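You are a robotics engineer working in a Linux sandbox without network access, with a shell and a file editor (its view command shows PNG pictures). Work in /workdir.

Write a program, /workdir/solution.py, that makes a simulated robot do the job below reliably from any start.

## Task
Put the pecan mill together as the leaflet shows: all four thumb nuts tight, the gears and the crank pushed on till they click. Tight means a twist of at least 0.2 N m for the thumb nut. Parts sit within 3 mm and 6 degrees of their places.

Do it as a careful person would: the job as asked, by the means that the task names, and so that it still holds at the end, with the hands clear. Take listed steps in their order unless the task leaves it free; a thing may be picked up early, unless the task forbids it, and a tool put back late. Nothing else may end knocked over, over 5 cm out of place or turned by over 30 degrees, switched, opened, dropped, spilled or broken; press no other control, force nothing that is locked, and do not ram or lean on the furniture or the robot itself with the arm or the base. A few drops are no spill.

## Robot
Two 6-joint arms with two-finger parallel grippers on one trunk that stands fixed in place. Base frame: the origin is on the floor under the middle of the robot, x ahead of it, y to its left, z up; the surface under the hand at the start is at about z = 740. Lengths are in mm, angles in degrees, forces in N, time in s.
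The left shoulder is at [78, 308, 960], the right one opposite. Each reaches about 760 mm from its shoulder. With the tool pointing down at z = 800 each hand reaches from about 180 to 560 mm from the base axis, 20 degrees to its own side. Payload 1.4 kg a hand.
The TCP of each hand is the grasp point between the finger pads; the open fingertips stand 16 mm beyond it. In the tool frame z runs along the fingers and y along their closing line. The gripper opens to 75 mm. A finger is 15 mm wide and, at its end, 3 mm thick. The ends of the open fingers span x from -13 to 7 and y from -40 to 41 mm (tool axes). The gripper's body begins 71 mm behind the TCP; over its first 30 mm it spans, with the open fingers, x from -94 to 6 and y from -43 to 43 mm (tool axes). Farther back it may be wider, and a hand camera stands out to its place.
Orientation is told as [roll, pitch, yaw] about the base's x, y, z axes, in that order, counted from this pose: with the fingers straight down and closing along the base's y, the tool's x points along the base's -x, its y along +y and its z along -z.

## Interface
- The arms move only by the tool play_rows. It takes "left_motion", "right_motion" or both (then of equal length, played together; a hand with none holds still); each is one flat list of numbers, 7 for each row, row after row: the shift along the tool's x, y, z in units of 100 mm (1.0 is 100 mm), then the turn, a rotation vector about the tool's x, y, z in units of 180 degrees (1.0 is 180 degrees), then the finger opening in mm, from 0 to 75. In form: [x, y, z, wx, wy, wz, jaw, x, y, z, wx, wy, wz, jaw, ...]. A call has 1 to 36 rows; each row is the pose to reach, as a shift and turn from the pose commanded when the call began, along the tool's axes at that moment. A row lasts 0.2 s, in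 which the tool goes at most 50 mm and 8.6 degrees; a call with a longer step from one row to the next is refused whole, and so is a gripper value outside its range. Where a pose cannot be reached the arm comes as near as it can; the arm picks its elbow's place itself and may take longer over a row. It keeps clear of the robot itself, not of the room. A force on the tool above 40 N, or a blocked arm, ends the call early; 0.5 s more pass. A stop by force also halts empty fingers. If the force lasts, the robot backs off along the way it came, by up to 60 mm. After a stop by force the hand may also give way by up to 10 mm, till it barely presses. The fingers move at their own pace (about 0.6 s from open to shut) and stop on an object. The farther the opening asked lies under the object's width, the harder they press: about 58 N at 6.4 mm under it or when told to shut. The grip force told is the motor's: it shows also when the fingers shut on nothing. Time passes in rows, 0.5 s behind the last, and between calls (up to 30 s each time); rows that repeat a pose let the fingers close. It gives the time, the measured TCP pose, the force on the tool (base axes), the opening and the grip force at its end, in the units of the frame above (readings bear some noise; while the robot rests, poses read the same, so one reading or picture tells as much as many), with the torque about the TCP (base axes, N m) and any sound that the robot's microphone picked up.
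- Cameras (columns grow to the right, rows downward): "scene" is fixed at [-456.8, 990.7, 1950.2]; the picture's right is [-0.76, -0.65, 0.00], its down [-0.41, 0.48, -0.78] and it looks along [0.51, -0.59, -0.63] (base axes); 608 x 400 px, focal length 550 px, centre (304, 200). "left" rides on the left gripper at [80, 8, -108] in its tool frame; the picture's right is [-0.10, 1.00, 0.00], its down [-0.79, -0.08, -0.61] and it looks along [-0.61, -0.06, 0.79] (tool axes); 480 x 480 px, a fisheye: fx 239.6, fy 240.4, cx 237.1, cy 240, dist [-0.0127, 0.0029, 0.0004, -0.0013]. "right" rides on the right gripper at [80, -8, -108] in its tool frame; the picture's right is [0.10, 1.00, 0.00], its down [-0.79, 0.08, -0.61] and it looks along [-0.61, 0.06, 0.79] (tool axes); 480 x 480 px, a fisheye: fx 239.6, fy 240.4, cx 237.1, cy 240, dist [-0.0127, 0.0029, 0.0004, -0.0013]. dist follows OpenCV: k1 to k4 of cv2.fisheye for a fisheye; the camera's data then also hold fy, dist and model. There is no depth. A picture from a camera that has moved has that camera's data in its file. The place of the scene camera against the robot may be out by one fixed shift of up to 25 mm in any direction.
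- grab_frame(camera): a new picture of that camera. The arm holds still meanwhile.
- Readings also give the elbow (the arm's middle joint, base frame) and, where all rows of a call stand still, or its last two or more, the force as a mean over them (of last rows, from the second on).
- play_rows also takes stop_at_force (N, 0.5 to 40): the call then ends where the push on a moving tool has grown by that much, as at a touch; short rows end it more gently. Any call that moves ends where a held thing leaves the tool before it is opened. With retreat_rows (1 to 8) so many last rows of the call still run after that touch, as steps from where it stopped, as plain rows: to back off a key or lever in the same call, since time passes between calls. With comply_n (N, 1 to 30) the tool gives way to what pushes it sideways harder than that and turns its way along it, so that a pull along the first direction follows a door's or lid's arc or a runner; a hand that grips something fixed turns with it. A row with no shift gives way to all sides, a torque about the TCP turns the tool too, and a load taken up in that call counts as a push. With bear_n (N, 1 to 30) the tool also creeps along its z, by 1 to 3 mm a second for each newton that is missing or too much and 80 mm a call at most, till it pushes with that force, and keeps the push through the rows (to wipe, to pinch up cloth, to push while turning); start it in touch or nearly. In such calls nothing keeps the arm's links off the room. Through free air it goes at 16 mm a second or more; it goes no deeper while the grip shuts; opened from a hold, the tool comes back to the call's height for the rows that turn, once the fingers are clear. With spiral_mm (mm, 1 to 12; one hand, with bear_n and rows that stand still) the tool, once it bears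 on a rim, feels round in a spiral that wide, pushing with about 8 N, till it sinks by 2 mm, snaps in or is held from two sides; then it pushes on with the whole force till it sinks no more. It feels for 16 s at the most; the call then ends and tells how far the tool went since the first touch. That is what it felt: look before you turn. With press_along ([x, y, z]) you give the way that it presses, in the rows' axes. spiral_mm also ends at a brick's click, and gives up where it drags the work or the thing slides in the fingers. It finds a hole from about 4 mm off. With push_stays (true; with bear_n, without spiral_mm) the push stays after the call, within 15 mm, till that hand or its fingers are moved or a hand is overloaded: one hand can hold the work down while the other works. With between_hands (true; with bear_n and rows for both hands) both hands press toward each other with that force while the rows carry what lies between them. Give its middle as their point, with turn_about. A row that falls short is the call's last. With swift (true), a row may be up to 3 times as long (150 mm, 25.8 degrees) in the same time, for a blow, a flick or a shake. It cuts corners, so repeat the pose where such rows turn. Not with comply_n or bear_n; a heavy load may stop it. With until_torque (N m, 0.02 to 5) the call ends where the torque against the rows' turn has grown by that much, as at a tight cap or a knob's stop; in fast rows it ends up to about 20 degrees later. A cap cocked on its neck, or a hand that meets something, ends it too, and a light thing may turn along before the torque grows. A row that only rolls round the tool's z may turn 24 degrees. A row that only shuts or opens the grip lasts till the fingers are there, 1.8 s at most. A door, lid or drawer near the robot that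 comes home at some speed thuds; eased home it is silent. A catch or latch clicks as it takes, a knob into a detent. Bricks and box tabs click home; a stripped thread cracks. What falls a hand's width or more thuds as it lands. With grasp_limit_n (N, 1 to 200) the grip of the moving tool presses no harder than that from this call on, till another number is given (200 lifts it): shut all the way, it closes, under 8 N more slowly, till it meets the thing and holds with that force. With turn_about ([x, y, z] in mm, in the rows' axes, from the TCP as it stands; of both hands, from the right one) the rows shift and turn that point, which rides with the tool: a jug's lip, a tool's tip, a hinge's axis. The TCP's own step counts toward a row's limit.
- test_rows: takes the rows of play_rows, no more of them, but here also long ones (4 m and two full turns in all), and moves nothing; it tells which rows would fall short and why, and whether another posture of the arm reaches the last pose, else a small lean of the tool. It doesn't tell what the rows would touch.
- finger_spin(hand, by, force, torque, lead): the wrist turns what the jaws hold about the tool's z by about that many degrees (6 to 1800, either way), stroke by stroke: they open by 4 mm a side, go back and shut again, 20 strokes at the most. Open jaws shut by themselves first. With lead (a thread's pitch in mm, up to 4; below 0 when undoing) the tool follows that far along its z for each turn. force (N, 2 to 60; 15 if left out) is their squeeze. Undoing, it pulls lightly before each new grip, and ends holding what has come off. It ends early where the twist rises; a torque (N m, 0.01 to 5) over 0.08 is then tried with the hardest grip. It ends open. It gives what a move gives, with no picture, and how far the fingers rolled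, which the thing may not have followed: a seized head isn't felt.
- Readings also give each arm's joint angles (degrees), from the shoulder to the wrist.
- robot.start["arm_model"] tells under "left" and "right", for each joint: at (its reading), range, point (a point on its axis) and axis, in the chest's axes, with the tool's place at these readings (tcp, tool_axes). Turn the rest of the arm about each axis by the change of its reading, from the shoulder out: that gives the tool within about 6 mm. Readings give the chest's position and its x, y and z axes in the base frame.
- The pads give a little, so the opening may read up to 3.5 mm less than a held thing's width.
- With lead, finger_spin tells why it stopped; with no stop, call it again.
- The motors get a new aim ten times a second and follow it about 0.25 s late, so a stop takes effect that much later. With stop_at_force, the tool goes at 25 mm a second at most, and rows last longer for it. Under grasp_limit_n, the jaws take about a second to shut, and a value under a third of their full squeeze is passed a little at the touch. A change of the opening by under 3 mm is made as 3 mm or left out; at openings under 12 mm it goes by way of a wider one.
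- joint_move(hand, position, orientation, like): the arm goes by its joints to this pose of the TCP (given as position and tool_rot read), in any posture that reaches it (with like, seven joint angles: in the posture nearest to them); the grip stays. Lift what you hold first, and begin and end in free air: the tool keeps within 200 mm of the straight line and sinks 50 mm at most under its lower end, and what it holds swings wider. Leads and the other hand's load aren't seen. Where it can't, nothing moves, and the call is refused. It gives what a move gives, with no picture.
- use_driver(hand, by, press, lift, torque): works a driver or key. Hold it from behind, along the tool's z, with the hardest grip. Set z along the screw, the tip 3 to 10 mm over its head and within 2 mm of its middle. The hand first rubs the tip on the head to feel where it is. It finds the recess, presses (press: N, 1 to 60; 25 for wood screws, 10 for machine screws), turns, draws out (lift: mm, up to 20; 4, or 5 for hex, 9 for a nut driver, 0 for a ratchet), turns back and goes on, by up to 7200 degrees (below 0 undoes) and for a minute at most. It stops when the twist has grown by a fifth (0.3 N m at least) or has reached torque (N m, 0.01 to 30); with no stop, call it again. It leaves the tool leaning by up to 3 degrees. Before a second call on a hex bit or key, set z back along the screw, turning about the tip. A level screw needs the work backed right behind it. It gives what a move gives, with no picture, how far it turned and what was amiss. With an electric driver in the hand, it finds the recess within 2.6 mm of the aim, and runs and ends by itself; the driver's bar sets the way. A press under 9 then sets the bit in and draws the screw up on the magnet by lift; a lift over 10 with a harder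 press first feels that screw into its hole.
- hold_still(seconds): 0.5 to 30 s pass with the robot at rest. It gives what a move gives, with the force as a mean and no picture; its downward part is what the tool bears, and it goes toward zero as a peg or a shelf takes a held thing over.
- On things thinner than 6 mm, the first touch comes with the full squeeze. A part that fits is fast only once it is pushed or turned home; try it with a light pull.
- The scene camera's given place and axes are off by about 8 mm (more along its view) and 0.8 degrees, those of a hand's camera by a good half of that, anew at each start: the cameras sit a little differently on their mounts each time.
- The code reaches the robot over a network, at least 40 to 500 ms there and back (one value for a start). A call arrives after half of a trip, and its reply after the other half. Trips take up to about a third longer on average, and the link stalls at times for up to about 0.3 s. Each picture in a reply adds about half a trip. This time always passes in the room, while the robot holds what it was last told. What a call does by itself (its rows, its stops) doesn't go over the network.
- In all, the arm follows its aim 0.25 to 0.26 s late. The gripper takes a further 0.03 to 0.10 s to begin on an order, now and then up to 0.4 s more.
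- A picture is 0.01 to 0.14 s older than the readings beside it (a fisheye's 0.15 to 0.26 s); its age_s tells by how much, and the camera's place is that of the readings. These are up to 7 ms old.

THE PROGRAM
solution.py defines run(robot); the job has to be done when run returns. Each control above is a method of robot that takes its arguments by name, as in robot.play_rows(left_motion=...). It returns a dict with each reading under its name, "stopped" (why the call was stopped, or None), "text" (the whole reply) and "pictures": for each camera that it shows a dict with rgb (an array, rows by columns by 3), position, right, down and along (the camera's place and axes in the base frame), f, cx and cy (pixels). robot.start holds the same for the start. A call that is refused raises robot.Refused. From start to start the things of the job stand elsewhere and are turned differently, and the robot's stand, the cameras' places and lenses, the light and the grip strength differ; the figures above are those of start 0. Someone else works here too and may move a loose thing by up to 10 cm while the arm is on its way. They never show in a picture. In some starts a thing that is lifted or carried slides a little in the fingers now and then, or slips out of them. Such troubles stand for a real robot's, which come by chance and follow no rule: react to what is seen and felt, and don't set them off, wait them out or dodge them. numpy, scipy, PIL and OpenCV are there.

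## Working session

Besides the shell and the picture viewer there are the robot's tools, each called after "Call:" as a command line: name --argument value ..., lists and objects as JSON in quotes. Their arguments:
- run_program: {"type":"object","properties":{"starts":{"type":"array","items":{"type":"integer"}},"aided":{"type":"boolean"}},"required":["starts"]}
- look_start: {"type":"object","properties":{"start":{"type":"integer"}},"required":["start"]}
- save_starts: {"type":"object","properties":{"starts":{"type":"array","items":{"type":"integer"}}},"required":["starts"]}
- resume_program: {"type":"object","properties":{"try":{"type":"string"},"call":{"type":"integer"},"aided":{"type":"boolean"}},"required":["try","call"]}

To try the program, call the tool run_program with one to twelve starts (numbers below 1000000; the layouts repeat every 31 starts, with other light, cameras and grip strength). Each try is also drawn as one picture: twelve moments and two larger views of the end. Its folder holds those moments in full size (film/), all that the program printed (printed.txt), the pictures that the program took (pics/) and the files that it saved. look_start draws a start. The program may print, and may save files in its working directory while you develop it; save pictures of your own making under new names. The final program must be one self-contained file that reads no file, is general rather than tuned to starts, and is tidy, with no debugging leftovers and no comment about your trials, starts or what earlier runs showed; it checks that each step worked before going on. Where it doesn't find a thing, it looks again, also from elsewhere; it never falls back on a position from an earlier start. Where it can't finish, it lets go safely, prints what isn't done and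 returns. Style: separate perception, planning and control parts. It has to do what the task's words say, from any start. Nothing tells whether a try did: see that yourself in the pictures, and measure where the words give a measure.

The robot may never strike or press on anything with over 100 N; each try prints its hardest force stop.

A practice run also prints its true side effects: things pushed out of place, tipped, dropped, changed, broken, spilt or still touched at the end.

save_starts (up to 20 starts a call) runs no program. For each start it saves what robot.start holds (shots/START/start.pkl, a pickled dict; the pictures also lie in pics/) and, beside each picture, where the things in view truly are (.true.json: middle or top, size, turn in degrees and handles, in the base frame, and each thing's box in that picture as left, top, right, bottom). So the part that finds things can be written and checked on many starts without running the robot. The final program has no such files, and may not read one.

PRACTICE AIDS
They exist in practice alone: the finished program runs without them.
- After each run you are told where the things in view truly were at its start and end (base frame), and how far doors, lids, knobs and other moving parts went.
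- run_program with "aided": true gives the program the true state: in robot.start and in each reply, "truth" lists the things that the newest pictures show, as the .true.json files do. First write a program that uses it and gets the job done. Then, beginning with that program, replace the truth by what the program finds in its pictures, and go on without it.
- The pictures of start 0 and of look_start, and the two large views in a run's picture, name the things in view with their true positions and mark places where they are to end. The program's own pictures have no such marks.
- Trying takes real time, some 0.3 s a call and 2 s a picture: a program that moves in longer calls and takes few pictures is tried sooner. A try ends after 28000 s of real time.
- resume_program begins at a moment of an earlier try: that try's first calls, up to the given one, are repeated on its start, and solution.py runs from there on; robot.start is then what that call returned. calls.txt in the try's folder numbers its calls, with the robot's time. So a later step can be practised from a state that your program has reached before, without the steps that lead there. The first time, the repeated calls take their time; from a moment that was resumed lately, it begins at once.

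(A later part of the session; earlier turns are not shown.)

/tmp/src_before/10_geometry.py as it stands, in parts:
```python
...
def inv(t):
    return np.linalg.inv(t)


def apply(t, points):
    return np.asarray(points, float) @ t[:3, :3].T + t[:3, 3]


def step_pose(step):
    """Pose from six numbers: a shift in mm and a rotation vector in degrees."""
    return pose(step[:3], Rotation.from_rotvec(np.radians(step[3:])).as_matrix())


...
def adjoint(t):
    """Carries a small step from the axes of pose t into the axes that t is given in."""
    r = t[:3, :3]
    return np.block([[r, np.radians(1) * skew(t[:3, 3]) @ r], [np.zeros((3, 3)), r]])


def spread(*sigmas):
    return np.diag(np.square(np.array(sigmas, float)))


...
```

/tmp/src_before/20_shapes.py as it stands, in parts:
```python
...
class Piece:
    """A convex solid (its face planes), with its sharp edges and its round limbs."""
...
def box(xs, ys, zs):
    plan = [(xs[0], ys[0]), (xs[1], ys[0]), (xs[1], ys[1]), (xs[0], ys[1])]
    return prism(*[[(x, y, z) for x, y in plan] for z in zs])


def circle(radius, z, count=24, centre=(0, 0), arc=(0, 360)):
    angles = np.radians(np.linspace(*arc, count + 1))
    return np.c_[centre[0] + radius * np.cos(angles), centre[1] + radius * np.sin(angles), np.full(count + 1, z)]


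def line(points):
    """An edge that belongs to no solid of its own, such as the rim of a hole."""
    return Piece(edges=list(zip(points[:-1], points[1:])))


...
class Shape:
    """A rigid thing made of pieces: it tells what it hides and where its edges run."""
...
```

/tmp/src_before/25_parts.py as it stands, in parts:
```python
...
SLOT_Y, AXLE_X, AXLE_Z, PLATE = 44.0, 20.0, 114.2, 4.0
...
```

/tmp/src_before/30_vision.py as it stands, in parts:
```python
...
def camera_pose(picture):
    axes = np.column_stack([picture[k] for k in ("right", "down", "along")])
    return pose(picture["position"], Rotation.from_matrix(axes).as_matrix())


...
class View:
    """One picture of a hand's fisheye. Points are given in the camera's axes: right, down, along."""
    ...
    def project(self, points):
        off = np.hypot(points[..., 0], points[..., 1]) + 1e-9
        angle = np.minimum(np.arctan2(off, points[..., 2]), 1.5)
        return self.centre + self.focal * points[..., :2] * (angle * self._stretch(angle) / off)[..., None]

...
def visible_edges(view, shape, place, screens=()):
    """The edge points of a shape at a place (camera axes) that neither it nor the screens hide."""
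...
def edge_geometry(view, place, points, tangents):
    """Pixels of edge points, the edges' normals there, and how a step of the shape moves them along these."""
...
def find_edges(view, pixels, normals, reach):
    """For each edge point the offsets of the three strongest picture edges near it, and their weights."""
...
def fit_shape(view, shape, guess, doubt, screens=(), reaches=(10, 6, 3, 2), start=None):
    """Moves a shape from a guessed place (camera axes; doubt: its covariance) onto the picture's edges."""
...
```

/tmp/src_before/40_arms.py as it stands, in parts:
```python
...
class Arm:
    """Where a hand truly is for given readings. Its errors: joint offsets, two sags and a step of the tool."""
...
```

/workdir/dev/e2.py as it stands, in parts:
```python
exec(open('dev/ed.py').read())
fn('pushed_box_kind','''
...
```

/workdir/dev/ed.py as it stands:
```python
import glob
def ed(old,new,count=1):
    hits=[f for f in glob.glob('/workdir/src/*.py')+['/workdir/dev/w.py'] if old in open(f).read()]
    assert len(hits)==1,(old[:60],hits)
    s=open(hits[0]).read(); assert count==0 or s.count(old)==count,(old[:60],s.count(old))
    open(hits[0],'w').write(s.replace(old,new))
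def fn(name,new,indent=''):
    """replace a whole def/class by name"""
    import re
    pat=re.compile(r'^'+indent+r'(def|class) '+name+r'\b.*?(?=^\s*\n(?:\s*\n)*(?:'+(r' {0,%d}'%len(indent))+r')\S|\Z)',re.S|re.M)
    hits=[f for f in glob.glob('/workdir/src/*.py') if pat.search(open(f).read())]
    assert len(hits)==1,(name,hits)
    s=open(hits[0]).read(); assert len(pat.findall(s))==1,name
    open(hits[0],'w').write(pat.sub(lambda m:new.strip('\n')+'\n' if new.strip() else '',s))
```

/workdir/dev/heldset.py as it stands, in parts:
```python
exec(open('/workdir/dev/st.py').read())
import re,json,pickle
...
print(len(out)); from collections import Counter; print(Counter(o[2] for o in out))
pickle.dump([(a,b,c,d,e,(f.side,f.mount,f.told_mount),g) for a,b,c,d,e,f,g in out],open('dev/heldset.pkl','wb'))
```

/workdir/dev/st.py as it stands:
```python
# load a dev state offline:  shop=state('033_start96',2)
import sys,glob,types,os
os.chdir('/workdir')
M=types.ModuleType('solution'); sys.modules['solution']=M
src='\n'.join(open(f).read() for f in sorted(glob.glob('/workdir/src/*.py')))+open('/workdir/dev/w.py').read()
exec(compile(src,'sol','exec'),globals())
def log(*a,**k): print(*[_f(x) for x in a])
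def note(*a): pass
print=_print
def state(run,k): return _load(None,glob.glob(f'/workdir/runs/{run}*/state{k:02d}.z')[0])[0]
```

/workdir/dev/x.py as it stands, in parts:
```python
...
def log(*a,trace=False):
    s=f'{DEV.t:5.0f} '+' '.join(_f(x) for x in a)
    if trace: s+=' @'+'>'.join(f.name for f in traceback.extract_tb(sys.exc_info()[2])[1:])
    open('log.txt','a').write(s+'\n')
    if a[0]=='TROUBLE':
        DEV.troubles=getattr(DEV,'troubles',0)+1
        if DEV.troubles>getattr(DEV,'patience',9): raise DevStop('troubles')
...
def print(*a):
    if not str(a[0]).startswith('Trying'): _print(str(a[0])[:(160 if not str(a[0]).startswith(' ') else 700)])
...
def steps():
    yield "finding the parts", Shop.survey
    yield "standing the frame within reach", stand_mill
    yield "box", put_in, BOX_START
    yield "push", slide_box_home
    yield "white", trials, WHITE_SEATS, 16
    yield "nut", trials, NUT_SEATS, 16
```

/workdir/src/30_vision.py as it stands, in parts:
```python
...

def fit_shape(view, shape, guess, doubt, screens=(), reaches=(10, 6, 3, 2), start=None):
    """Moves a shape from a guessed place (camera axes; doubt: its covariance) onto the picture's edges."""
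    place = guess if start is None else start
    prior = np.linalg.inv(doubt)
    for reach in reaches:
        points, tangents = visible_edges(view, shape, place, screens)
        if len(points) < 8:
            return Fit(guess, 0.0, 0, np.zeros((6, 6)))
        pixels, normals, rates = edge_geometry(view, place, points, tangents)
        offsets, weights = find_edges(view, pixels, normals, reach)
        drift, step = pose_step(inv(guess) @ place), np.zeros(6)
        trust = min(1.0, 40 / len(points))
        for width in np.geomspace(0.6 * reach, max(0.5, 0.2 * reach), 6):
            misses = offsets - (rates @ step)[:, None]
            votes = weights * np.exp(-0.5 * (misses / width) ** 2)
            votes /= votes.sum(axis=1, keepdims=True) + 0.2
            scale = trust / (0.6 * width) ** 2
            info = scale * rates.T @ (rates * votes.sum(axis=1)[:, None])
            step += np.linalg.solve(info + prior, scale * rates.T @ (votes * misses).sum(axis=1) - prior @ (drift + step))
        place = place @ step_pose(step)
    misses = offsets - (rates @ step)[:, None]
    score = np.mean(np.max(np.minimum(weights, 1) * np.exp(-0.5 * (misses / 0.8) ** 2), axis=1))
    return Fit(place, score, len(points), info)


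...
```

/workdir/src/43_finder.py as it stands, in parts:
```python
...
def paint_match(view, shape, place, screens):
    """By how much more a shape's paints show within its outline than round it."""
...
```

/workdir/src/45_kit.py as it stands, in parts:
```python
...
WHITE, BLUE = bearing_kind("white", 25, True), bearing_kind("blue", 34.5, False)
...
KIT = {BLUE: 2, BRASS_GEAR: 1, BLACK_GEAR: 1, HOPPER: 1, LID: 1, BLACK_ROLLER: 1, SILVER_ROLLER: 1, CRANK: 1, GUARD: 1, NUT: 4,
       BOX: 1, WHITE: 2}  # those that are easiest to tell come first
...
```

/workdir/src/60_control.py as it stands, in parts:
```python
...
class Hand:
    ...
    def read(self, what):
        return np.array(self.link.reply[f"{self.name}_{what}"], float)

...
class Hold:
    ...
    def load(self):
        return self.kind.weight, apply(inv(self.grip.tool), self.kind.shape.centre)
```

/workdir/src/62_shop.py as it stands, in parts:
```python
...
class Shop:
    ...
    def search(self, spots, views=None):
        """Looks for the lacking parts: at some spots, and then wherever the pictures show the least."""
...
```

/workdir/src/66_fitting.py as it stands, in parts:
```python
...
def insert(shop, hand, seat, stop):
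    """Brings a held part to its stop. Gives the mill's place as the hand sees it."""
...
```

```bash
cd /workdir; cat > dev/heldlib.py <<'E'
exec(open('/workdir/dev/st.py').read())
import re,json,pickle
from PIL import Image
KN={k.name:k for k in KIT}
SET=pickle.load(open('dev/heldset.pkl','rb'))
def view_of(e):
    run,t,kind,w,f,(side,mount,told),line=e
    arm=Arm(side,told); arm.mount=mount
    p=json.load(open(f[:-3]+'json')); p['rgb']=np.array(Image.open(f).convert('RGB'))
    return View(p,arm,w)
SLIDE=spread(6, 0.4, 6, 1, 6, 1)
def proof(view,kind,place):
    tool=inv(view.arm.mount@place); carry=adjoint(tool)
    points,tangents=visible_edges(view,kind.shape,place,[view.hand])
    if len(points)<8: return 0,0
    pixels,normals,rates=edge_geometry(view,place,points,tangents)
    offsets,weights=find_edges(view,pixels,normals,2)
    hits=np.max(np.minimum(weights,1)*np.exp(-0.5*(offsets/0.8)**2),axis=1)
    r=rates@carry; tell=np.einsum('ni,ij,nj->n',r,SLIDE,r)
    return hits@tell/tell.sum(),hits.mean()
def draw(v,kind,place,tag,col=(0,255,0),im=None):
    if im is None: im=cv2.resize(np.clip(v.rgb[:,:,::-1]*1.15,0,255).astype(np.uint8),None,fx=2,fy=2,interpolation=cv2.INTER_CUBIC)
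    p,t=visible_edges(v,kind.shape,place,[v.hand])
    for u,w in (v.project(apply(place,p))+.5)*2-.5: cv2.circle(im,(int(u*8),int(w*8)),8,col,-1,cv2.LINE_AA,3)
    if tag: cv2.putText(im,tag,(335,160),0,.6,(255,255,255),2)
    return im
E
cat > dev/held1.py <<'E'
exec(open('/workdir/dev/heldlib.py').read())
part=int(sys.argv[1]); R={}
for i,e in enumerate(SET):
    if i%2!=part or e[2]=='catch box' and i%3: continue
    v=view_of(e); kind=KN[e[2]]; C=[]
    G=[g for g in kind.grips if g.width-5<e[3]<g.width+3]
    if kind is WHITE or kind is BLUE: G=[g for g in G if g.tool[2,2]<-.5] or G
    if len(G)>160: G=G[::len(G)//160+1]
    for g in G:
        carry=adjoint(g.tool); guess=inv(g.tool@v.arm.mount)
        f=fit_shape(v,kind.shape,guess,carry@spread(4,.5,4,1.5,5,1.5)@carry.T,[v.hand],(10,6,3,2))
        if f.count>20: C.append((f.score,f.place))
    C=sorted(C,key=lambda c:-c[0])[:40]
    R[i]=sorted([(proof(v,kind,p)[0],s,paint_match(v,kind.shape,p,[v.hand]),p) for s,p in C],key=lambda c:-c[0]-c[1]-.5*c[2])
pickle.dump(R,open(f'dev/heldref{part}.pkl','wb'))
E
export OMP_NUM_THREADS=1 OPENBLAS_NUM_THREADS=1; time (python3 dev/held1.py 0 & python3 dev/held1.py 1; wait)
cat > dev/held2.py <<'E'
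exec(open('/workdir/dev/heldlib.py').read())
R={**pickle.load(open('dev/heldref0.pkl','rb')),**pickle.load(open('dev/heldref1.pkl','rb'))}
ims=[]
for i in sorted(R):
    e=SET[i]
    if 'bearing' not in e[2] or not R[i]: continue
    v=view_of(e); a,b,c,p=R[i][0]
    ims.append(draw(v,KN[e[2]],p,f'{i} {a:.2f} {b:.2f} {c:.1f}')[130:580,330:600])
ims=[cv2.resize(x,None,fx=.62,fy=.62,interpolation=cv2.INTER_AREA) for x in ims][::2]
while len(ims)%11: ims.append(ims[0]*0)
cv2.imwrite('v/a.jpg',np.vstack([np.hstack(ims[k:k+11]) for k in range(0,len(ims),11)]))
E
python3 dev/held2.py
```

```text
real	0m30.013s
user	0m57.640s
sys	0m0.955s
```

View /workdir/v/a.jpg

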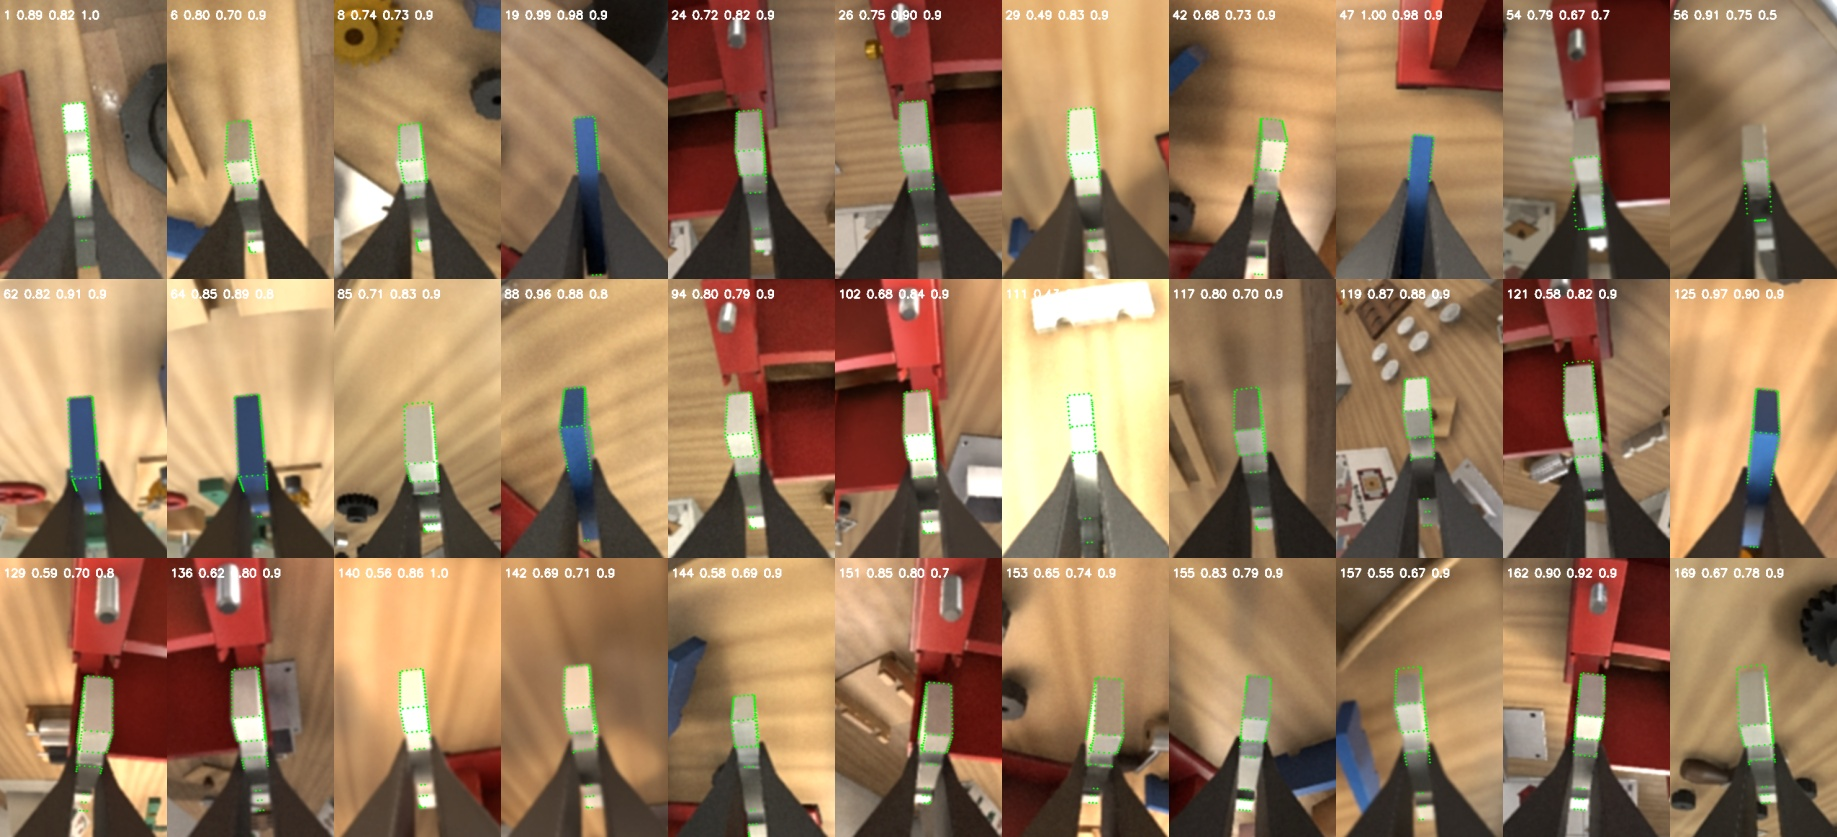

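```bash
cd /workdir; cat > dev/side.py <<'E'
exec(open('/workdir/dev/heldlib.py').read())
C={WHITE:[],BLUE:[]}
for run in sorted(glob.glob('runs/034_*'))+sorted(glob.glob('runs/037_*')):
    try: shop=state(run[5:],1)
    except Exception: continue
    for f in glob.glob(run+'/pics/*t.json'):
        n=int(f.split('/')[-1].split('_')[0])
        if n>200: continue
        p=json.load(open(f)); cam=camera_pose(p)
        for part in shop.bench.loose:
            if part.kind in C:
                c=apply(part.place,part.kind.shape.centre); e=apply(inv(part.place),cam[:3,3])-part.kind.shape.centre; d=np.linalg.norm(e); q=apply(inv(cam),c)
                if q[2]/d>.8 and q[1]/d<.1: C[part.kind].append((d/(abs(e[1])/d+.01),f,shop.arms['right' in f],part.place))
ims=[]
for kind in C:
  for s,f,arm,place in sorted(C[kind],key=lambda c:c[0])[:6]:
    p=json.load(open(f)); p['rgb']=np.array(Image.open(f[:-4]+'png').convert('RGB')); v=View(p,arm,4)
    u=v.project(apply(inv(v.camera)@place,kind.shape.centre)); im=cv2.getRectSubPix(p['rgb'][:,:,::-1].copy(),(150,110),tuple(u)); ims.append(cv2.resize(im,None,fx=3.2,fy=3.2,interpolation=cv2.INTER_CUBIC))
cv2.imwrite('v/a.jpg',np.vstack([np.hstack(ims[k:k+4]) for k in range(0,12,4)]))
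E
python3 dev/side.py; grep -h -A8 '"white bearing' shots/*/pics/*scene*.true.json | head -0; python3 - <<'E'
import json,glob
f=sorted(glob.glob('/workdir/shots/*/pics/*scene*.true.json'))[0]; t=json.load(open(f)); t=t['things'] if isinstance(t,dict) else t
for x in t:
    if 'bearing' in x['name']: print(x)
E
```

```text
{'name': 'white bearing', 'centre': [284.0, 263.0, 752.0], 'size': [78.0, 10.0, 25.0], 'yaw': -79.0, 'tilt': 0, 'foot_top_z': [740.0, 765.0], 'box': [267, 285, 285, 311]}
{'name': 'blue bearing', 'centre': [719.0, 88.0, 757.0], 'size': [78.0, 10.0, 34.0], 'yaw': 103.0, 'tilt': 0, 'foot_top_z': [740.0, 775.0], 'box': [209, 194, 225, 212]}
{'name': 'white bearing', 'centre': [464.0, 430.0, 752.0], 'size': [78.0, 10.0, 25.0], 'yaw': -142.0, 'tilt': 0, 'foot_top_z': [740.0, 765.0], 'box': [173, 297, 202, 306]}
{'name': 'blue bearing', 'centre': [670.0, 309.0, 757.0], 'size': [78.0, 10.0, 34.0], 'yaw': -163.0, 'tilt': 0, 'foot_top_z': [740.0, 775.0], 'box': [162, 235, 185, 248]}
```

View /workdir/v/a.jpg

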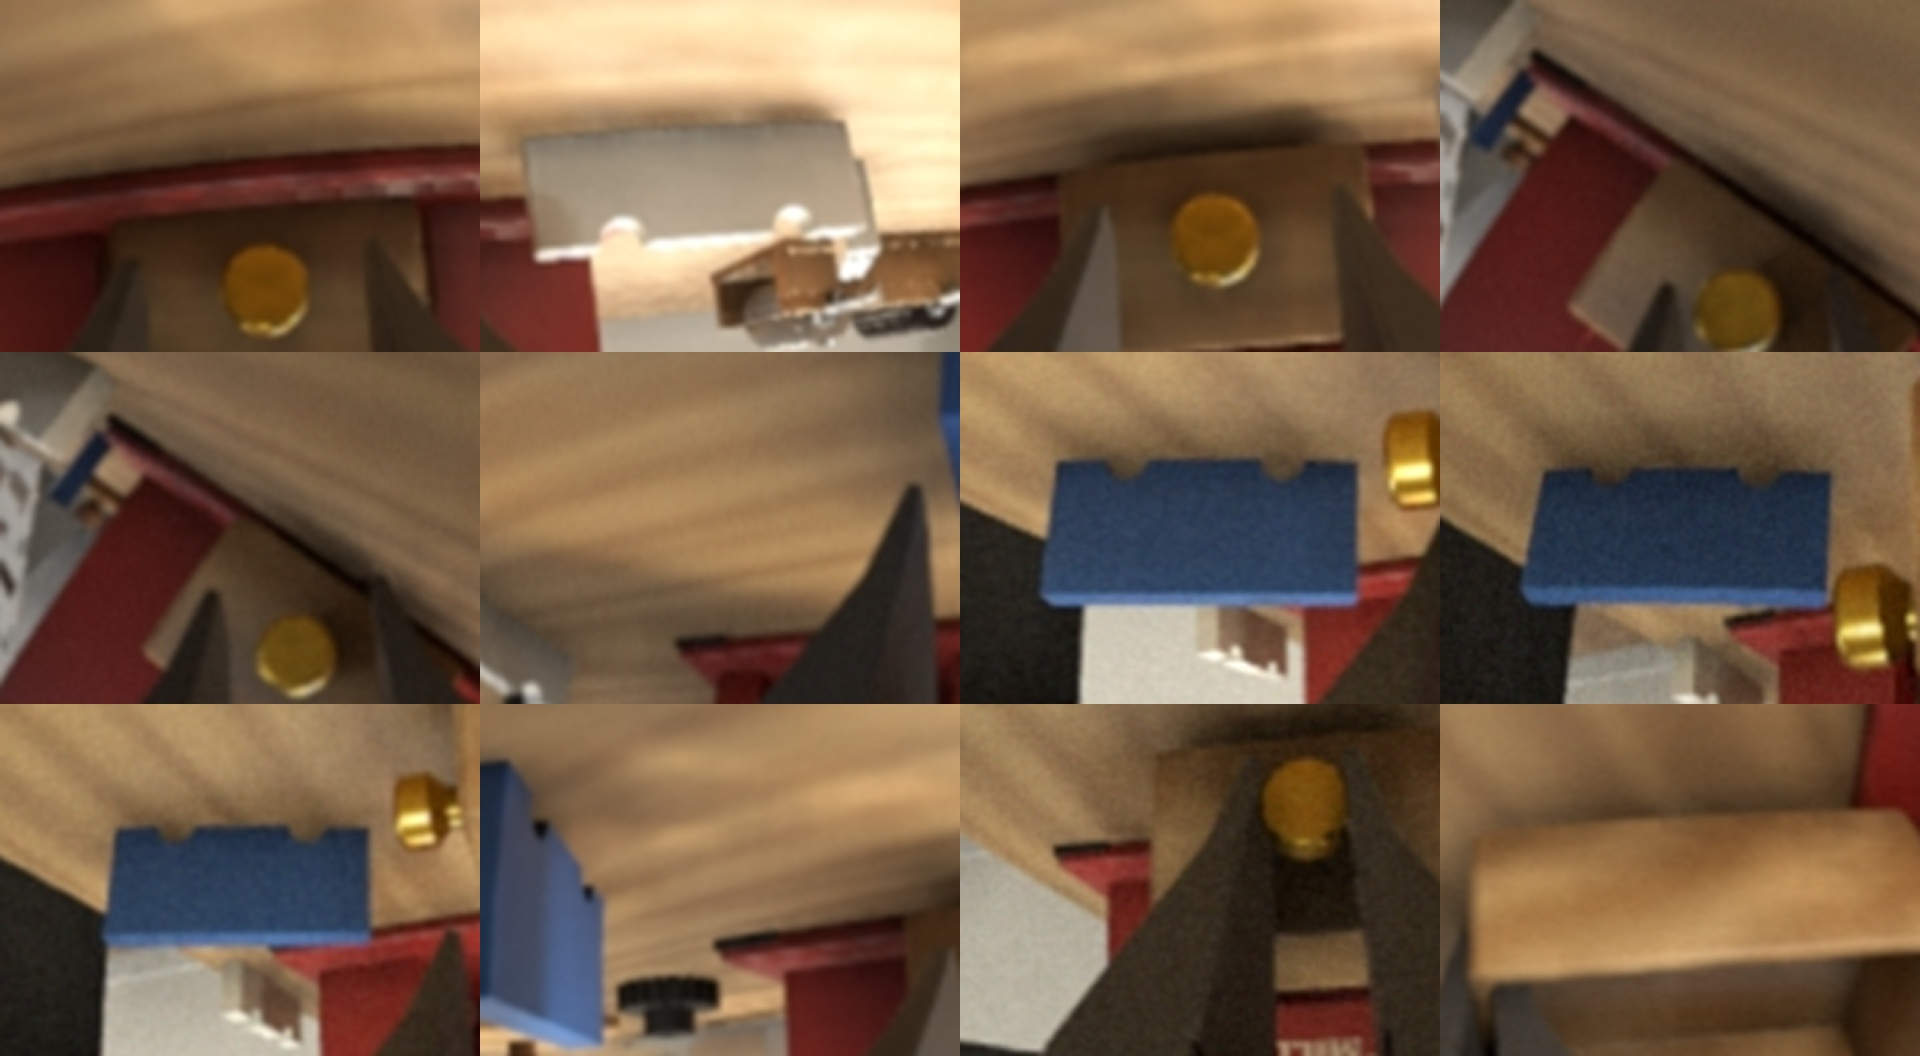

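```bash
cd /workdir; python3 - <<'E'
exec(open('dev/ed.py').read())
ed('''def fit_shape(view, shape, guess, doubt, screens=(), reaches=(10, 6, 3, 2), start=None):
    """Moves a shape from a guessed place (camera axes; doubt: its covariance) onto the picture's edges."""''',
'''def fit_shape(view, shape, guess, doubt, screens=(), reaches=(10, 6, 3, 2), start=None, stress=None):
    """Moves a shape from a guessed place (camera axes; doubt: its covariance) onto the picture's edges.

    With a stress, which is a covariance too, each edge counts by how much it tells of such steps.
    """''')
ed('''        trust = min(1.0, 40 / len(points))
''','''        trust = min(1.0, 40 / len(points))
        say = np.ones(len(points)) if stress is None else np.einsum("ni,ij,nj->n", rates, stress, rates)
''')
ed('''            votes /= votes.sum(axis=1, keepdims=True) + 0.2
''','''            votes *= (say / say.mean() / (votes.sum(axis=1) + 0.2))[:, None]
''')
ed('''    score = np.mean(np.max(np.minimum(weights, 1) * np.exp(-0.5 * (misses / 0.8) ** 2), axis=1))''',
'''    score = np.average(np.max(np.minimum(weights, 1) * np.exp(-0.5 * (misses / 0.8) ** 2), axis=1), weights=say)''')
E
cat > dev/held3.py <<'E'
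exec(open('/workdir/dev/heldlib.py').read())
R={**pickle.load(open('dev/heldref0.pkl','rb')),**pickle.load(open('dev/heldref1.pkl','rb'))}
def bp(paint,height,top,r):
    notched, plain, sense = (height, 0, -1) if top else (0, height, 1)
    arcs = [circle(r, 0, 6, (x, notched), (0, 180 * sense))[:, :2] for x in (AXLE_X, -AXLE_X)]
    face = np.vstack([(-39, plain), (39, plain), (39, notched), *arcs, (-39, notched), (-39, plain)])
    edges = [line(np.insert(face, 1, y, axis=1)) for y in (-5, 5)]
    edges += [line([(x, -5, z), (x, 5, z)]) for x, z in face[:-1] if abs(z - notched) < 0.1 or z == plain]
    return Shape([Piece(box((-39, 39), (-5, 5), (0, height)).corners, paint=paint)] + edges,2.)
def glob_fit(v,shape,p):
    tool=inv(v.arm.mount@p); carry=adjoint(tool); C=[]
    for x in (-4,0,4):
      for z in (-4,0,4):
        for a in (-12,-6,0,6,12):
            st=inv(tool@step_pose(np.array([x,0,z,0,a,0.]))@v.arm.mount)
            C.append(fit_shape(v,shape,p,carry@spread(8,1,8,2,10,2)@carry.T,[v.hand],(5,3,2),st,carry@SLIDE@carry.T))
    return max(C,key=lambda f:f.score)
I=[i for i in sorted(R) if SET[i][2]=='white bearing' and R[i]][::2]
for r in map(float,sys.argv[1:]):
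    S=bp('white',25,True,r); F=[glob_fit(view_of(SET[i]),S,R[i][0][3]) for i in I]
    print(r,np.mean([f.score for f in F]).round(3),np.round([f.score*100 for f in F]).astype(int),flush=True)
    pickle.dump({i:f.place for i,f in zip(I,F)},open(f'dev/hf{r}.pkl','wb'))
E
export OMP_NUM_THREADS=1 OPENBLAS_NUM_THREADS=1; time (python3 dev/held3.py 4.6 5.0 5.3 & python3 dev/held3.py 5.6 6.0 6.4; wait)
```

```text
4.6 0.725 [79 75 82 74 69 62 66 87 91 84 59 70 82 72 71 62 57 71 76 55 66 57 87 73 73 68 67 95]
5.6 0.749 [91 81 83 78 79 53 81 86 91 77 64 73 76 72 76 62 69 67 81 61 68 58 86 64 84 71 72 95]
5.0 0.73 [71 79 85 79 73 61 73 87 92 82 57 64 82 69 72 62 63 67 79 58 65 55 90 70 70 68 76 95]
6.0 0.738 [80 77 77 72 79 55 81 86 92 70 67 74 71 70 72 62 71 70 80 62 75 62 79 65 86 69 65 95]
5.3 0.739 [78 81 85 80 76 50 79 87 91 79 60 69 80 72 76 61 66 66 80 60 63 54 90 67 78 69 77 95]
6.4 0.704 [65 69 76 68 73 53 74 85 92 69 68 73 67 68 63 60 65 67 75 60 73 63 72 63 82 67 63 95]
real	0m15.314s
user	0m30.060s
sys	0m0.204s
```

```bash
cd /workdir; cat > dev/held4.py <<'E'
exec(open('/workdir/dev/heldlib.py').read())
T=[]
for run in sorted(glob.glob('runs/037_*')):
    shop=state(run[5:],1); calls=[l.split() for l in open(run+'/calls.txt') if 'grab_frame' in l]
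    pics=sorted([f for f in glob.glob(run+'/pics/*.png') if '/000_' not in f],key=lambda f:int(f.split('/')[-1].split('_')[0])); n=0
    for l in open(run+'/log.txt'):
        w=l.split()
        if len(w)<3: continue
        if w[1]=='held': t,wd=int(w[0]),float(w[-1])
        if w[1]=='TRIAL' and w[2]=='white' and 'true [' in l:
            n+=1
            if n%3!=1: continue
            g=lambda k:np.array(re.search(k+r' \[(.*?)\]',l).group(1).split(),float)
            f=[pics[k] for k,c in enumerate(calls) if abs(float(c[1])-t)<1.1 and 'scene' not in pics[k]][-1]; a=shop.arms['right' in f]
            e=(run[5:],t,'white bearing',wd,f,(a.side,a.mount,a.told_mount),l); v=view_of(e)
            ray,est,tr=g('ray'),g('est'),g('true'); eye=ray+est[:3]-tr[:3]-(0,0,12.5)
            C=[]
            for gr in WHITE.grips:
                p=inv(gr.tool@v.arm.mount); ey=inv(p)[:3,3]
                if gr.width==10 and np.hypot(abs(ey[0])-abs(ray[0]),ey[2]-ray[2])<25:
                    carry=adjoint(gr.tool)
                    for a_ in (-5,0,5):
                      for x,z in ((0,0),(4,0),(-4,0),(0,4),(0,-4)):
                        st=inv(gr.tool@step_pose(np.array([x,0,z,0,a_,0.]))@v.arm.mount)
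                        C.append(fit_shape(v,WHITE.shape,p,carry@spread(8,1,8,2,10,2)@carry.T,[v.hand],(5,3,2),st,carry@SLIDE@carry.T))
            b=max(C,key=lambda f:f.score); ef=inv(b.place)[:3,3]-(0,0,12.5); el=lambda e:np.degrees(np.arctan2(e[2],abs(e[0])))
            print(run[-3:],t,'old d err %.1f'%(np.linalg.norm(ray-(0,0,12.5))-np.linalg.norm(eye)),'true tilt',tr[4],'| new %.2f d err %.1f tilt %.1f'%(b.score,np.linalg.norm(ef)-np.linalg.norm(eye),el(ef)-el(eye)),flush=True)
            T.append((e,eye,tr[4],b.place))
pickle.dump(T,open('dev/heldtrue.pkl','wb'))
E
export OMP_NUM_THREADS=1 OPENBLAS_NUM_THREADS=1; time python3 dev/held4.py
```

```text
100 610 old d err 1.3 true tilt 1.0 | new 0.81 d err 13.5 tilt 6.6
100 720 old d err 0.9 true tilt 1.0 | new 0.81 d err 12.9 tilt 7.5
100 775 old d err 1.0 true tilt 1.0 | new 0.75 d err 13.5 tilt 8.2
100 874 old d err 1.3 true tilt 1.0 | new 0.82 d err 15.6 tilt 8.7
100 946 old d err 1.3 true tilt 1.0 | new 0.80 d err 14.7 tilt 8.0
100 1001 old d err 0.3 true tilt 1.0 | new 0.72 d err 16.2 tilt 11.2
101 498 old d err -1.8 true tilt 1.0 | new 0.77 d err 8.4 tilt 4.7
101 626 old d err -2.7 true tilt 1.0 | new 0.66 d err 13.8 tilt 11.1
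101 747 old d err -2.0 true tilt 1.0 | new 0.78 d err 6.6 tilt 3.7
101 896 old d err -2.4 true tilt 1.0 | new 0.79 d err 13.7 tilt 9.0
101 1011 old d err -3.1 true tilt 0.0 | new 0.82 d err 6.8 tilt 4.3
101 1153 old d err -1.9 true tilt 1.0 | new 0.79 d err 6.6 tilt 5.0
103 481 old d err -1.2 true tilt 0.0 | new 0.76 d err 16.0 tilt 8.8
103 590 old d err -1.3 true tilt 1.0 | new 0.73 d err 11.1 tilt 7.7
103 656 old d err -0.4 true tilt 1.0 | new 0.62 d err 12.8 tilt 7.9
103 745 old d err -2.5 true tilt 1.0 | new 0.77 d err 11.4 tilt 9.1
103 815 old d err 0.8 true tilt 1.0 | new 0.67 d err 15.4 tilt 7.5
103 888 old d err -4.5 true tilt 3.0 | new 0.71 d err 4.2 tilt 6.5
103 1112 old d err -2.0 true tilt 0.0 | new 0.69 d err 4.8 tilt 4.5
103 1261 old d err -0.6 true tilt 1.0 | new 0.70 d err 8.9 tilt 8.2
103 1322 old d err -2.8 true tilt 0.0 | new 0.71 d err 12.9 tilt 9.9
103 1442 old d err -1.8 true tilt 0.0 | new 0.68 d err 13.8 tilt 10.9
103 1506 old d err -2.0 true tilt 1.0 | new 0.72 d err 13.6 tilt 9.3
104 512 old d err -4.5 true tilt 2.0 | new 0.75 d err -3.1 tilt -13.0
104 646 old d err -5.6 true tilt 2.0 | new 0.66 d err 17.4 tilt -3.9
104 832 old d err -3.3 true tilt 2.0 | new 0.67 d err 23.5 tilt -2.4
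104 1017 old d err -9.4 true tilt 2.0 | new 0.64 d err 6.7 tilt 8.5
104 1159 old d err -2.3 true tilt 2.0 | new 0.65 d err 10.2 tilt -4.9
104 1250 old d err -3.2 true tilt 2.0 | new 0.67 d err 8.9 tilt 6.9
105 409 old d err -6.8 true tilt 7.0 | new 0.81 d err 4.4 tilt 10.1
105 562 old d err -6.4 true tilt 8.0 | new 0.80 d err 4.2 tilt 13.9
105 719 old d err -6.4 true tilt 7.0 | new 0.72 d err 6.0 tilt 11.3
105 880 old d err -7.5 true tilt 11.0 | new 0.87 d err 2.0 tilt -13.1
105 1027 old d err -6.7 true tilt 8.0 | new 0.72 d err 5.2 tilt 12.9
105 1162 old d err -6.0 true tilt 7.0 | new 0.84 d err 8.4 tilt -11.9
105 1398 old d err -6.9 true tilt 7.0 | new 0.77 d err 5.2 tilt 12.0
105 1571 old d err -6.3 true tilt 8.0 | new 0.73 d err 4.5 tilt 12.4
105 1715 old d err -6.2 true tilt 2.0 | new 0.84 d err 6.1 tilt 5.1
t95 521 old d err -7.4 true tilt 2.0 | new 0.83 d err 5.8 tilt 5.5
t95 668 old d err -8.3 true tilt 2.0 | new 0.81 d err 3.9 tilt 5.4
t95 843 old d err -5.9 true tilt 2.0 | new 0.66 d err 6.0 tilt 5.9
t95 1008 old d err -9.1 true tilt 3.0 | new 0.74 d err 4.5 tilt 5.9
t95 1144 old d err -7.3 true tilt 3.0 | new 0.72 d err 4.2 tilt 5.8
t95 1281 old d err -7.6 true tilt 3.0 | new 0.72 d err 3.9 tilt 5.2
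t95 1590 old d err -7.1 true tilt 3.0 | new 0.70 d err 5.8 tilt 5.0
t95 1733 old d err -6.9 true tilt 3.0 | new 0.68 d err 6.7 tilt 5.2
t95 1866 old d err -1.9 true tilt 1.0 | new 0.65 d err 13.1 tilt 8.3
t96 757 old d err -7.7 true tilt 2.0 | new 0.87 d err 7.5 tilt 5.7
t96 914 old d err -10.0 true tilt 4.0 | new 0.86 d err 6.5 tilt 8.4
t97 462 old d err 0.4 true tilt 0.0 | new 0.94 d err 14.0 tilt 8.5
t97 546 old d err 0.9 true tilt 0.0 | new 0.95 d err 4.8 tilt 3.8
t97 696 old d err 2.2 true tilt 0.0 | new 0.84 d err 12.7 tilt 6.2
t97 748 old d err -0.4 true tilt 0.0 | new 0.95 d err 14.8 tilt 8.8
t97 819 old d err 1.8 true tilt 0.0 | new 0.83 d err 14.5 tilt 7.4
t97 875 old d err 0.0 true tilt 0.0 | new 0.84 d err 1.4 tilt 1.4
t99 591 old d err -2.4 true tilt 1.0 | new 0.95 d err 15.2 tilt -12.8
t99 713 old d err -1.2 true tilt 1.0 | new 0.84 d err 5.4 tilt 4.1
t99 803 old d err -0.7 true tilt 1.0 | new 0.87 d err 12.1 tilt 9.9
t99 871 old d err -2.9 true tilt 0.0 | new 0.83 d err 8.3 tilt 9.8
t99 934 old d err -1.8 true tilt 1.0 | new 0.87 d err 9.3 tilt 9.7
t99 989 old d err -0.0 true tilt 0.0 | new 0.87 d err 4.1 tilt 2.9
real	0m37.972s
user	0m37.820s
sys	0m0.112s
```

```bash
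cd /workdir; python3 - <<'E'
exec(open('dev/ed.py').read())
ed('''def fit_shape(view, shape, guess, doubt, screens=(), reaches=(10, 6, 3, 2), start=None, stress=None):
    """Moves a shape from a guessed place (camera axes; doubt: its covariance) onto the picture's edges.

    With a stress, which is a covariance too, each edge counts by how much it tells of such steps.
    """''','''def fit_shape(view, shape, guess, doubt, screens=(), reaches=(10, 6, 3, 2), start=None):
    """Moves a shape from a guessed place (camera axes; doubt: its covariance) onto the picture's edges."""''')
ed('''        say = np.ones(len(points)) if stress is None else np.einsum("ni,ij,nj->n", rates, stress, rates)
''','')
ed('''            votes *= (say / say.mean() / (votes.sum(axis=1) + 0.2))[:, None]
''','''            votes /= votes.sum(axis=1, keepdims=True) + 0.2
''')
ed('''    score = np.average(np.max(np.minimum(weights, 1) * np.exp(-0.5 * (misses / 0.8) ** 2), axis=1), weights=say)''','''    score = np.mean(np.max(np.minimum(weights, 1) * np.exp(-0.5 * (misses / 0.8) ** 2), axis=1))''')
E
cat src/50_planning.py src/48_bench.py; sed -n 1,40p src/43_finder.py | grep -A9 -E "def (screens_for|near_things)"; grep -n -A8 -E "def (screens_for|near_things|bench_doubt)" src/4[02]*.py | cut -d- -f3- | head -50; python3 - <<'E'
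import json,glob,collections
c=collections.Counter()
for f in sorted(glob.glob('/workdir/shots/*/pics/*scene*.true.json')):
    t=json.load(open(f)); t=t['things'] if isinstance(t,dict) else t
    for x in t:
        if x['name'] in('white bearing','blue bearing'): c[x['name'],tuple(x['foot_top_z']),x['tilt']]+=1
print(c)
E
```

```text
# ---------------------------------------------------------------- planning: clearances, grips and routes

ROBOT = Shape([Piece(p.corners) for p in [box((-90, 171), (-455, 455), (810, 910)), box((-80, 85), (-90, 90), (890, 1700))]
               + [barrel(80, (890, 1040), arm_base(side)[:2]) for side in SIGNS]])  # with the distance that it keeps from itself


class Balls:
    """Balls as an obstacle."""

    def __init__(self, balls):
        self.balls = balls
        self.corners = np.vstack([balls[:, :3] - balls[:, 3:], balls[:, :3] + balls[:, 3:]])

    def depth(self, points):
        return (cdist(points, self.balls[:, :3]) - self.balls[:, 3]).min(axis=1)


def arm_balls(side, joints):
    """Balls along the forearm and the wrist."""
    shares = np.array([[0, 1, 0, 0], [0, 0.75, 0.25, 0], [0, 0.5, 0.5, 0], [0, 0.25, 0.75, 0], [0, 0, 1, 0], [0, 0, 0.5, 0.5]])
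    centres = shares @ chain(side, joints)[0]
    return np.concatenate([centres, np.full(centres.shape[:-1] + (1,), 52.0)], axis=-1)


def clearance(balls, obstacles, enough=30.0, floor=TABLE):
    """For each set of balls its least distance from the bench top and the obstacles (shapes with their places)."""
    least = np.minimum(enough, (balls[..., 2] - balls[..., 3]).min(axis=-1) - floor)
    low, high = (balls[..., :3] - balls[..., 3:]).min(axis=1) - enough, (balls[..., :3] + balls[..., 3:]).max(axis=1) + enough
    for shape, place in obstacles:
        corners = apply(place, shape.corners)
        sets = np.flatnonzero((least > -3) & np.all((low < corners.max(0)) & (high > corners.min(0)), axis=1))
        if len(sets):
            local, radii = apply(inv(place), balls[sets, :, :3]), balls[sets, :, 3]
            room = np.maximum(shape.corners.min(0) - local, local - shape.corners.max(0)).max(axis=-1) - radii
            near = room < least[sets, None]
            room[near] = np.maximum(room[near], shape.depth(local[near]) - radii[near])
            least[sets] = np.minimum(least[sets], room.min(axis=-1))
    return least


def strain(arm, ways, jaw, obstacles, least=1.0):
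    """How awkward each way (a row of tool poses) is for an arm: infinite where it cannot be gone."""
    joints = arm.joints(ways)
    room = leeway(joints).min(axis=-1) - np.where(np.ptp(joints, axis=-2).max(axis=-1) > 70, 99, 0)
    free = np.where(room > 1.5 + least, 30.0, -99.0)
    for k in range(ways.shape[1]):
        left = np.flatnonzero(free > least)
        for some in np.array_split(left, len(left) // 200 + 1) if len(left) else ():
            balls = np.concatenate([carried(ways[some, k], hand_balls(jaw)), arm_balls(arm.side, joints[some, k])], axis=1)
            free[some] = np.minimum(free[some], clearance(balls, obstacles))
    return np.where(free > least, 8 / np.maximum(room, 1) + 4 / np.maximum(free - least + 1.5, 1), np.inf)


def shifted(tools, steps):
    """Each tool pose moved by each of the steps (base axes)."""
    return np.array([shift(*step) for step in steps]) @ tools[:, None]


def backed(tools, distances):
    """Each tool pose drawn back along its fingers by each of the distances."""
    return tools[:, None] @ np.array([shift(z=-d) for d in distances])


def route(arm, start, goal, balls, obstacles, chance):
    """Joint waypoints from start to goal that keep a hand's balls clear, or None; and the distance that they keep."""
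    def room(joints):
        tools = arm.tool(joints)
        return clearance(np.concatenate([carried(tools, balls), arm_balls(arm.side, joints)], axis=1), obstacles)

    def passable(way, wanted):
        steps = np.vstack([np.linspace(a, b, int(abs(b - a).max() / 2) + 2) for a, b in zip(way, way[1:])])
        needs = np.min([end + 1.5 * abs(steps - joints).max(axis=1) - 2 for end, joints in zip(ends, (start, goal))], axis=0)
        return np.all(room(steps) >= np.minimum(needs, wanted))

    def exits(end, wanted):
        tool = arm.tool(end)
        steps = [70 * Z, 150 * Z, 220 * Z, -70 * tool[:3, 2], 150 * Z - 70 * unit((tool[:3, 3] - arm_base(arm.side)) * (1, 1, 0))]
        legs = [[end - lift * np.eye(6)[1]] for lift in (8, 18, 32)]
        legs += [arm.joints(shifted(tool[None], [step / 2, step])[0]) for step in steps]
        return [[end]] + [[end, *leg] for leg in legs
                          if leeway(np.array(leg)).min() > min(2, leeway(end)) and passable([end, *leg], wanted)]

    def detour(leg):
        joints = leg[-1] + chance.normal((0, -10, 0, 0, 0, 0), 14)
        return leg + [np.clip(joints, LIMITS[:, 0] + 3, LIMITS[:, 1] - 3)] * int(leeway(joints) > -10)

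    ends = room(np.array([start, goal]))
    for wanted in (25, 12, 4):
        if passable([start, goal], wanted):
            return [goal], wanted
        outs, ins = exits(start, wanted), exits(goal, wanted)
        pairs = [(out, in_) for out in outs for in_ in ins]
        pairs += [[detour(leg) for leg in pairs[k]] for k in chance.integers(len(pairs), size=80)]
        ways = [out + in_[::-1] for out, in_ in pairs]
        for way in sorted(ways, key=lambda way: np.linalg.norm(np.diff(way, axis=0), axis=1).sum()):
            if passable(way, wanted):
                return way[1:], wanted
    return None, 0


SURVEY = np.array([[-28, 11, 99, 71, 90, -28], [-21, 40, 57, 71, 89, 59], [14, 38, 60, 67, 91, -76],
                   [42, 32, 68, 68, 91, -28], [26, 39, 58, 68, 89, 66], [21, 7, 103, 70, 90, 21]], float)
PARK = np.array([-45, 0, 105, 70, 90, -15], float)
OVERHEAD = 955.0


def lookouts(arm, target, distances, lowest=OVERHEAD):
    """Joint positions at which a hand's camera sees a spot clear of the fingers."""
    sight = np.array([-0.31, 0, 0.95])
    tools = np.array([pose(target, turn(Z, yaw) @ turn(Y, 180 + pitch) @ turn(X, roll)) @ shift(*-far * sight - arm.mount[:3, 3])
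                      for yaw in range(0, 360, 20) for pitch in (-50, -35, -20, -5, 10) for roll in (-30, -15, 0, 15, 30)
                      for far in distances])
    joints = arm.joints(tools)
    balls = np.concatenate([carried(tools, hand_balls(75)), arm_balls(arm.side, joints)], axis=1)
    return joints[(leeway(joints) > 6) & ((balls[..., 2] - balls[..., 3]).min(axis=1) > lowest - 18)]


def spread_out(choices, taken, count):
    """So many of the choices, each as unlike the taken ones as can be."""
    taken = list(taken)
    for _ in range(count if len(choices) else 0):
        taken.append(choices[np.linalg.norm(choices[:, None] - np.array(taken), axis=2).min(axis=1).argmax()])
        yield taken[-1]
# ---------------------------------------------------------------- planning: what is known of the bench

CELLS = bench_grid(CELL)[:, :, 0, :2]


def cell_of(points):
    index = np.round((points[..., :2] - CELLS[0, 0]) / CELL).astype(int)
    return tuple(np.clip(index[..., k], 0, CELLS.shape[k] - 1) for k in (0, 1))


def footprint(*things):
    """The cells within the convex outline of shapes at their places."""
    rows, columns = cell_of(np.vstack([apply(place, shape.corners) for shape, place in things]))
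    return cv2.fillConvexPoly(np.zeros(CELLS.shape[:2], np.uint8), cv2.convexHull(np.int32(np.c_[columns, rows])), 1) > 0


def opened(cells, size):
    return cv2.morphologyEx(np.uint8(cells), cv2.MORPH_OPEN, np.ones((size, size))) > 0


class Clutter:
    """Whatever else stands on the bench, as an obstacle. Wide things are taken to rise away from the robot."""

    def __init__(self, covered):
        height = np.float32(opened(covered, 9))[::2, ::2]
        for row in range(1, len(height)):
            height[row] *= min(1, row) * np.minimum(height[row - 1] + 4 * CELL, 270)
        levels = np.arange(1, 330, 2 * CELL)
        self.distance = np.float16(2 * CELL * distance_transform_edt(height[..., None] < levels) - CELL)
        self.corners = np.array([[*CELLS[0, 0], TABLE], [*CELLS[-1, -1], TABLE + 270]])

    def depth(self, points):
        rows, columns = cell_of(points)
        levels = np.clip(np.round((points[:, 2] - TABLE) / (2 * CELL)).astype(int), 0, self.distance.shape[2] - 1)
        return self.distance[rows // 2, columns // 2, levels]


class Part:
    def __init__(self, kind, place):
        self.kind, self.place = kind, place


class Bench:
    """The mill's place, the places of its seated parts in its axes, the loose parts, and what else takes up room."""

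    def __init__(self, mill):
        self.mill, self.seated, self.turned, self.loose, self.cradles, self.fixed = mill, {}, {}, [], [], []
        self.covered, self.top, self.clutter = np.zeros(CELLS.shape[:2], bool), np.zeros(CELLS.shape[:2], bool), []

    def add(self, kind, place):
        self.loose.append(Part(kind, place))
        if kind in ROLLERS and place[2, 3] > TABLE + 23.5:
            self.cradles.append((CRADLE, flat_pose(*place[:2, 3], heading(place[:3, 1]) - 90, place[2, 3])))

    def lacking(self, *held):
        """How many parts of each kind are not accounted for."""
        known = [thing.kind for thing in [*self.loose, *self.seated, *held]]
        return {kind: count - known.count(kind) for kind, count in KIT.items() if count > known.count(kind)}

    def things(self, *without):
        """Shapes with their places, but for some loose parts or seats."""
        return ([(FRAME, self.mill)] + self.cradles
                + [(seat.kind.shape, self.mill @ place) for seat, place in self.seated.items() if seat not in without]
                + [(part.kind.shape, part.place) for part in self.loose if part not in without])

    def obstacles(self, *without):
        return [(ROBOT, np.eye(4))] + self.things(*without)

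    def chart(self, bare):
        """Takes note of the cells that do not look bare. Between and behind the known things there surely is bench."""
        things = self.things()
        self.top |= footprint(*things, *[(shape, shift(150, 100 * i) @ place) for shape, place in things for i in SIGNS])
        self.covered = opened(~bare, 2)
        self.clutter = [(Clutter(self.covered & ~footprint(*things)), np.eye(4))]

    def room(self, without=(), kept_free=False):
        """For each cell the distance to the nearest thing; the bench is taken to end just beyond its sure part."""
        taken = self.covered | kept_free | (distance_transform_edt(~self.top) > 12 / CELL)
        for thing in self.things(*without):
            taken |= footprint(thing)
        return CELL * distance_transform_edt(~taken)
src/40_arms.py:99:def bench_doubt(place, sideways, upward, yaw, tilt=0.3):
    """The doubt, in its own axes, about the place of a thing that lies on the bench."""
    carry = adjoint(pose(rotation=place[:3, :3].T))
    return carry @ spread(sideways, sideways, upward, tilt, tilt, yaw) @ carry.T


def fit_noise(fit):
    """The doubt that a fit leaves, in the thing's axes: a thing's size tells its distance only roughly."""
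    ray = inv(fit.place)[:3, 3]
Counter({('blue bearing', (740.0, 775.0), 0): 77, ('white bearing', (740.0, 765.0), 0): 73, ('white bearing', (746.0, 771.0), 0): 7, ('blue bearing', (740.0, 750.0), 90): 2, ('blue bearing', (746.0, 780.0), 0): 1})
```

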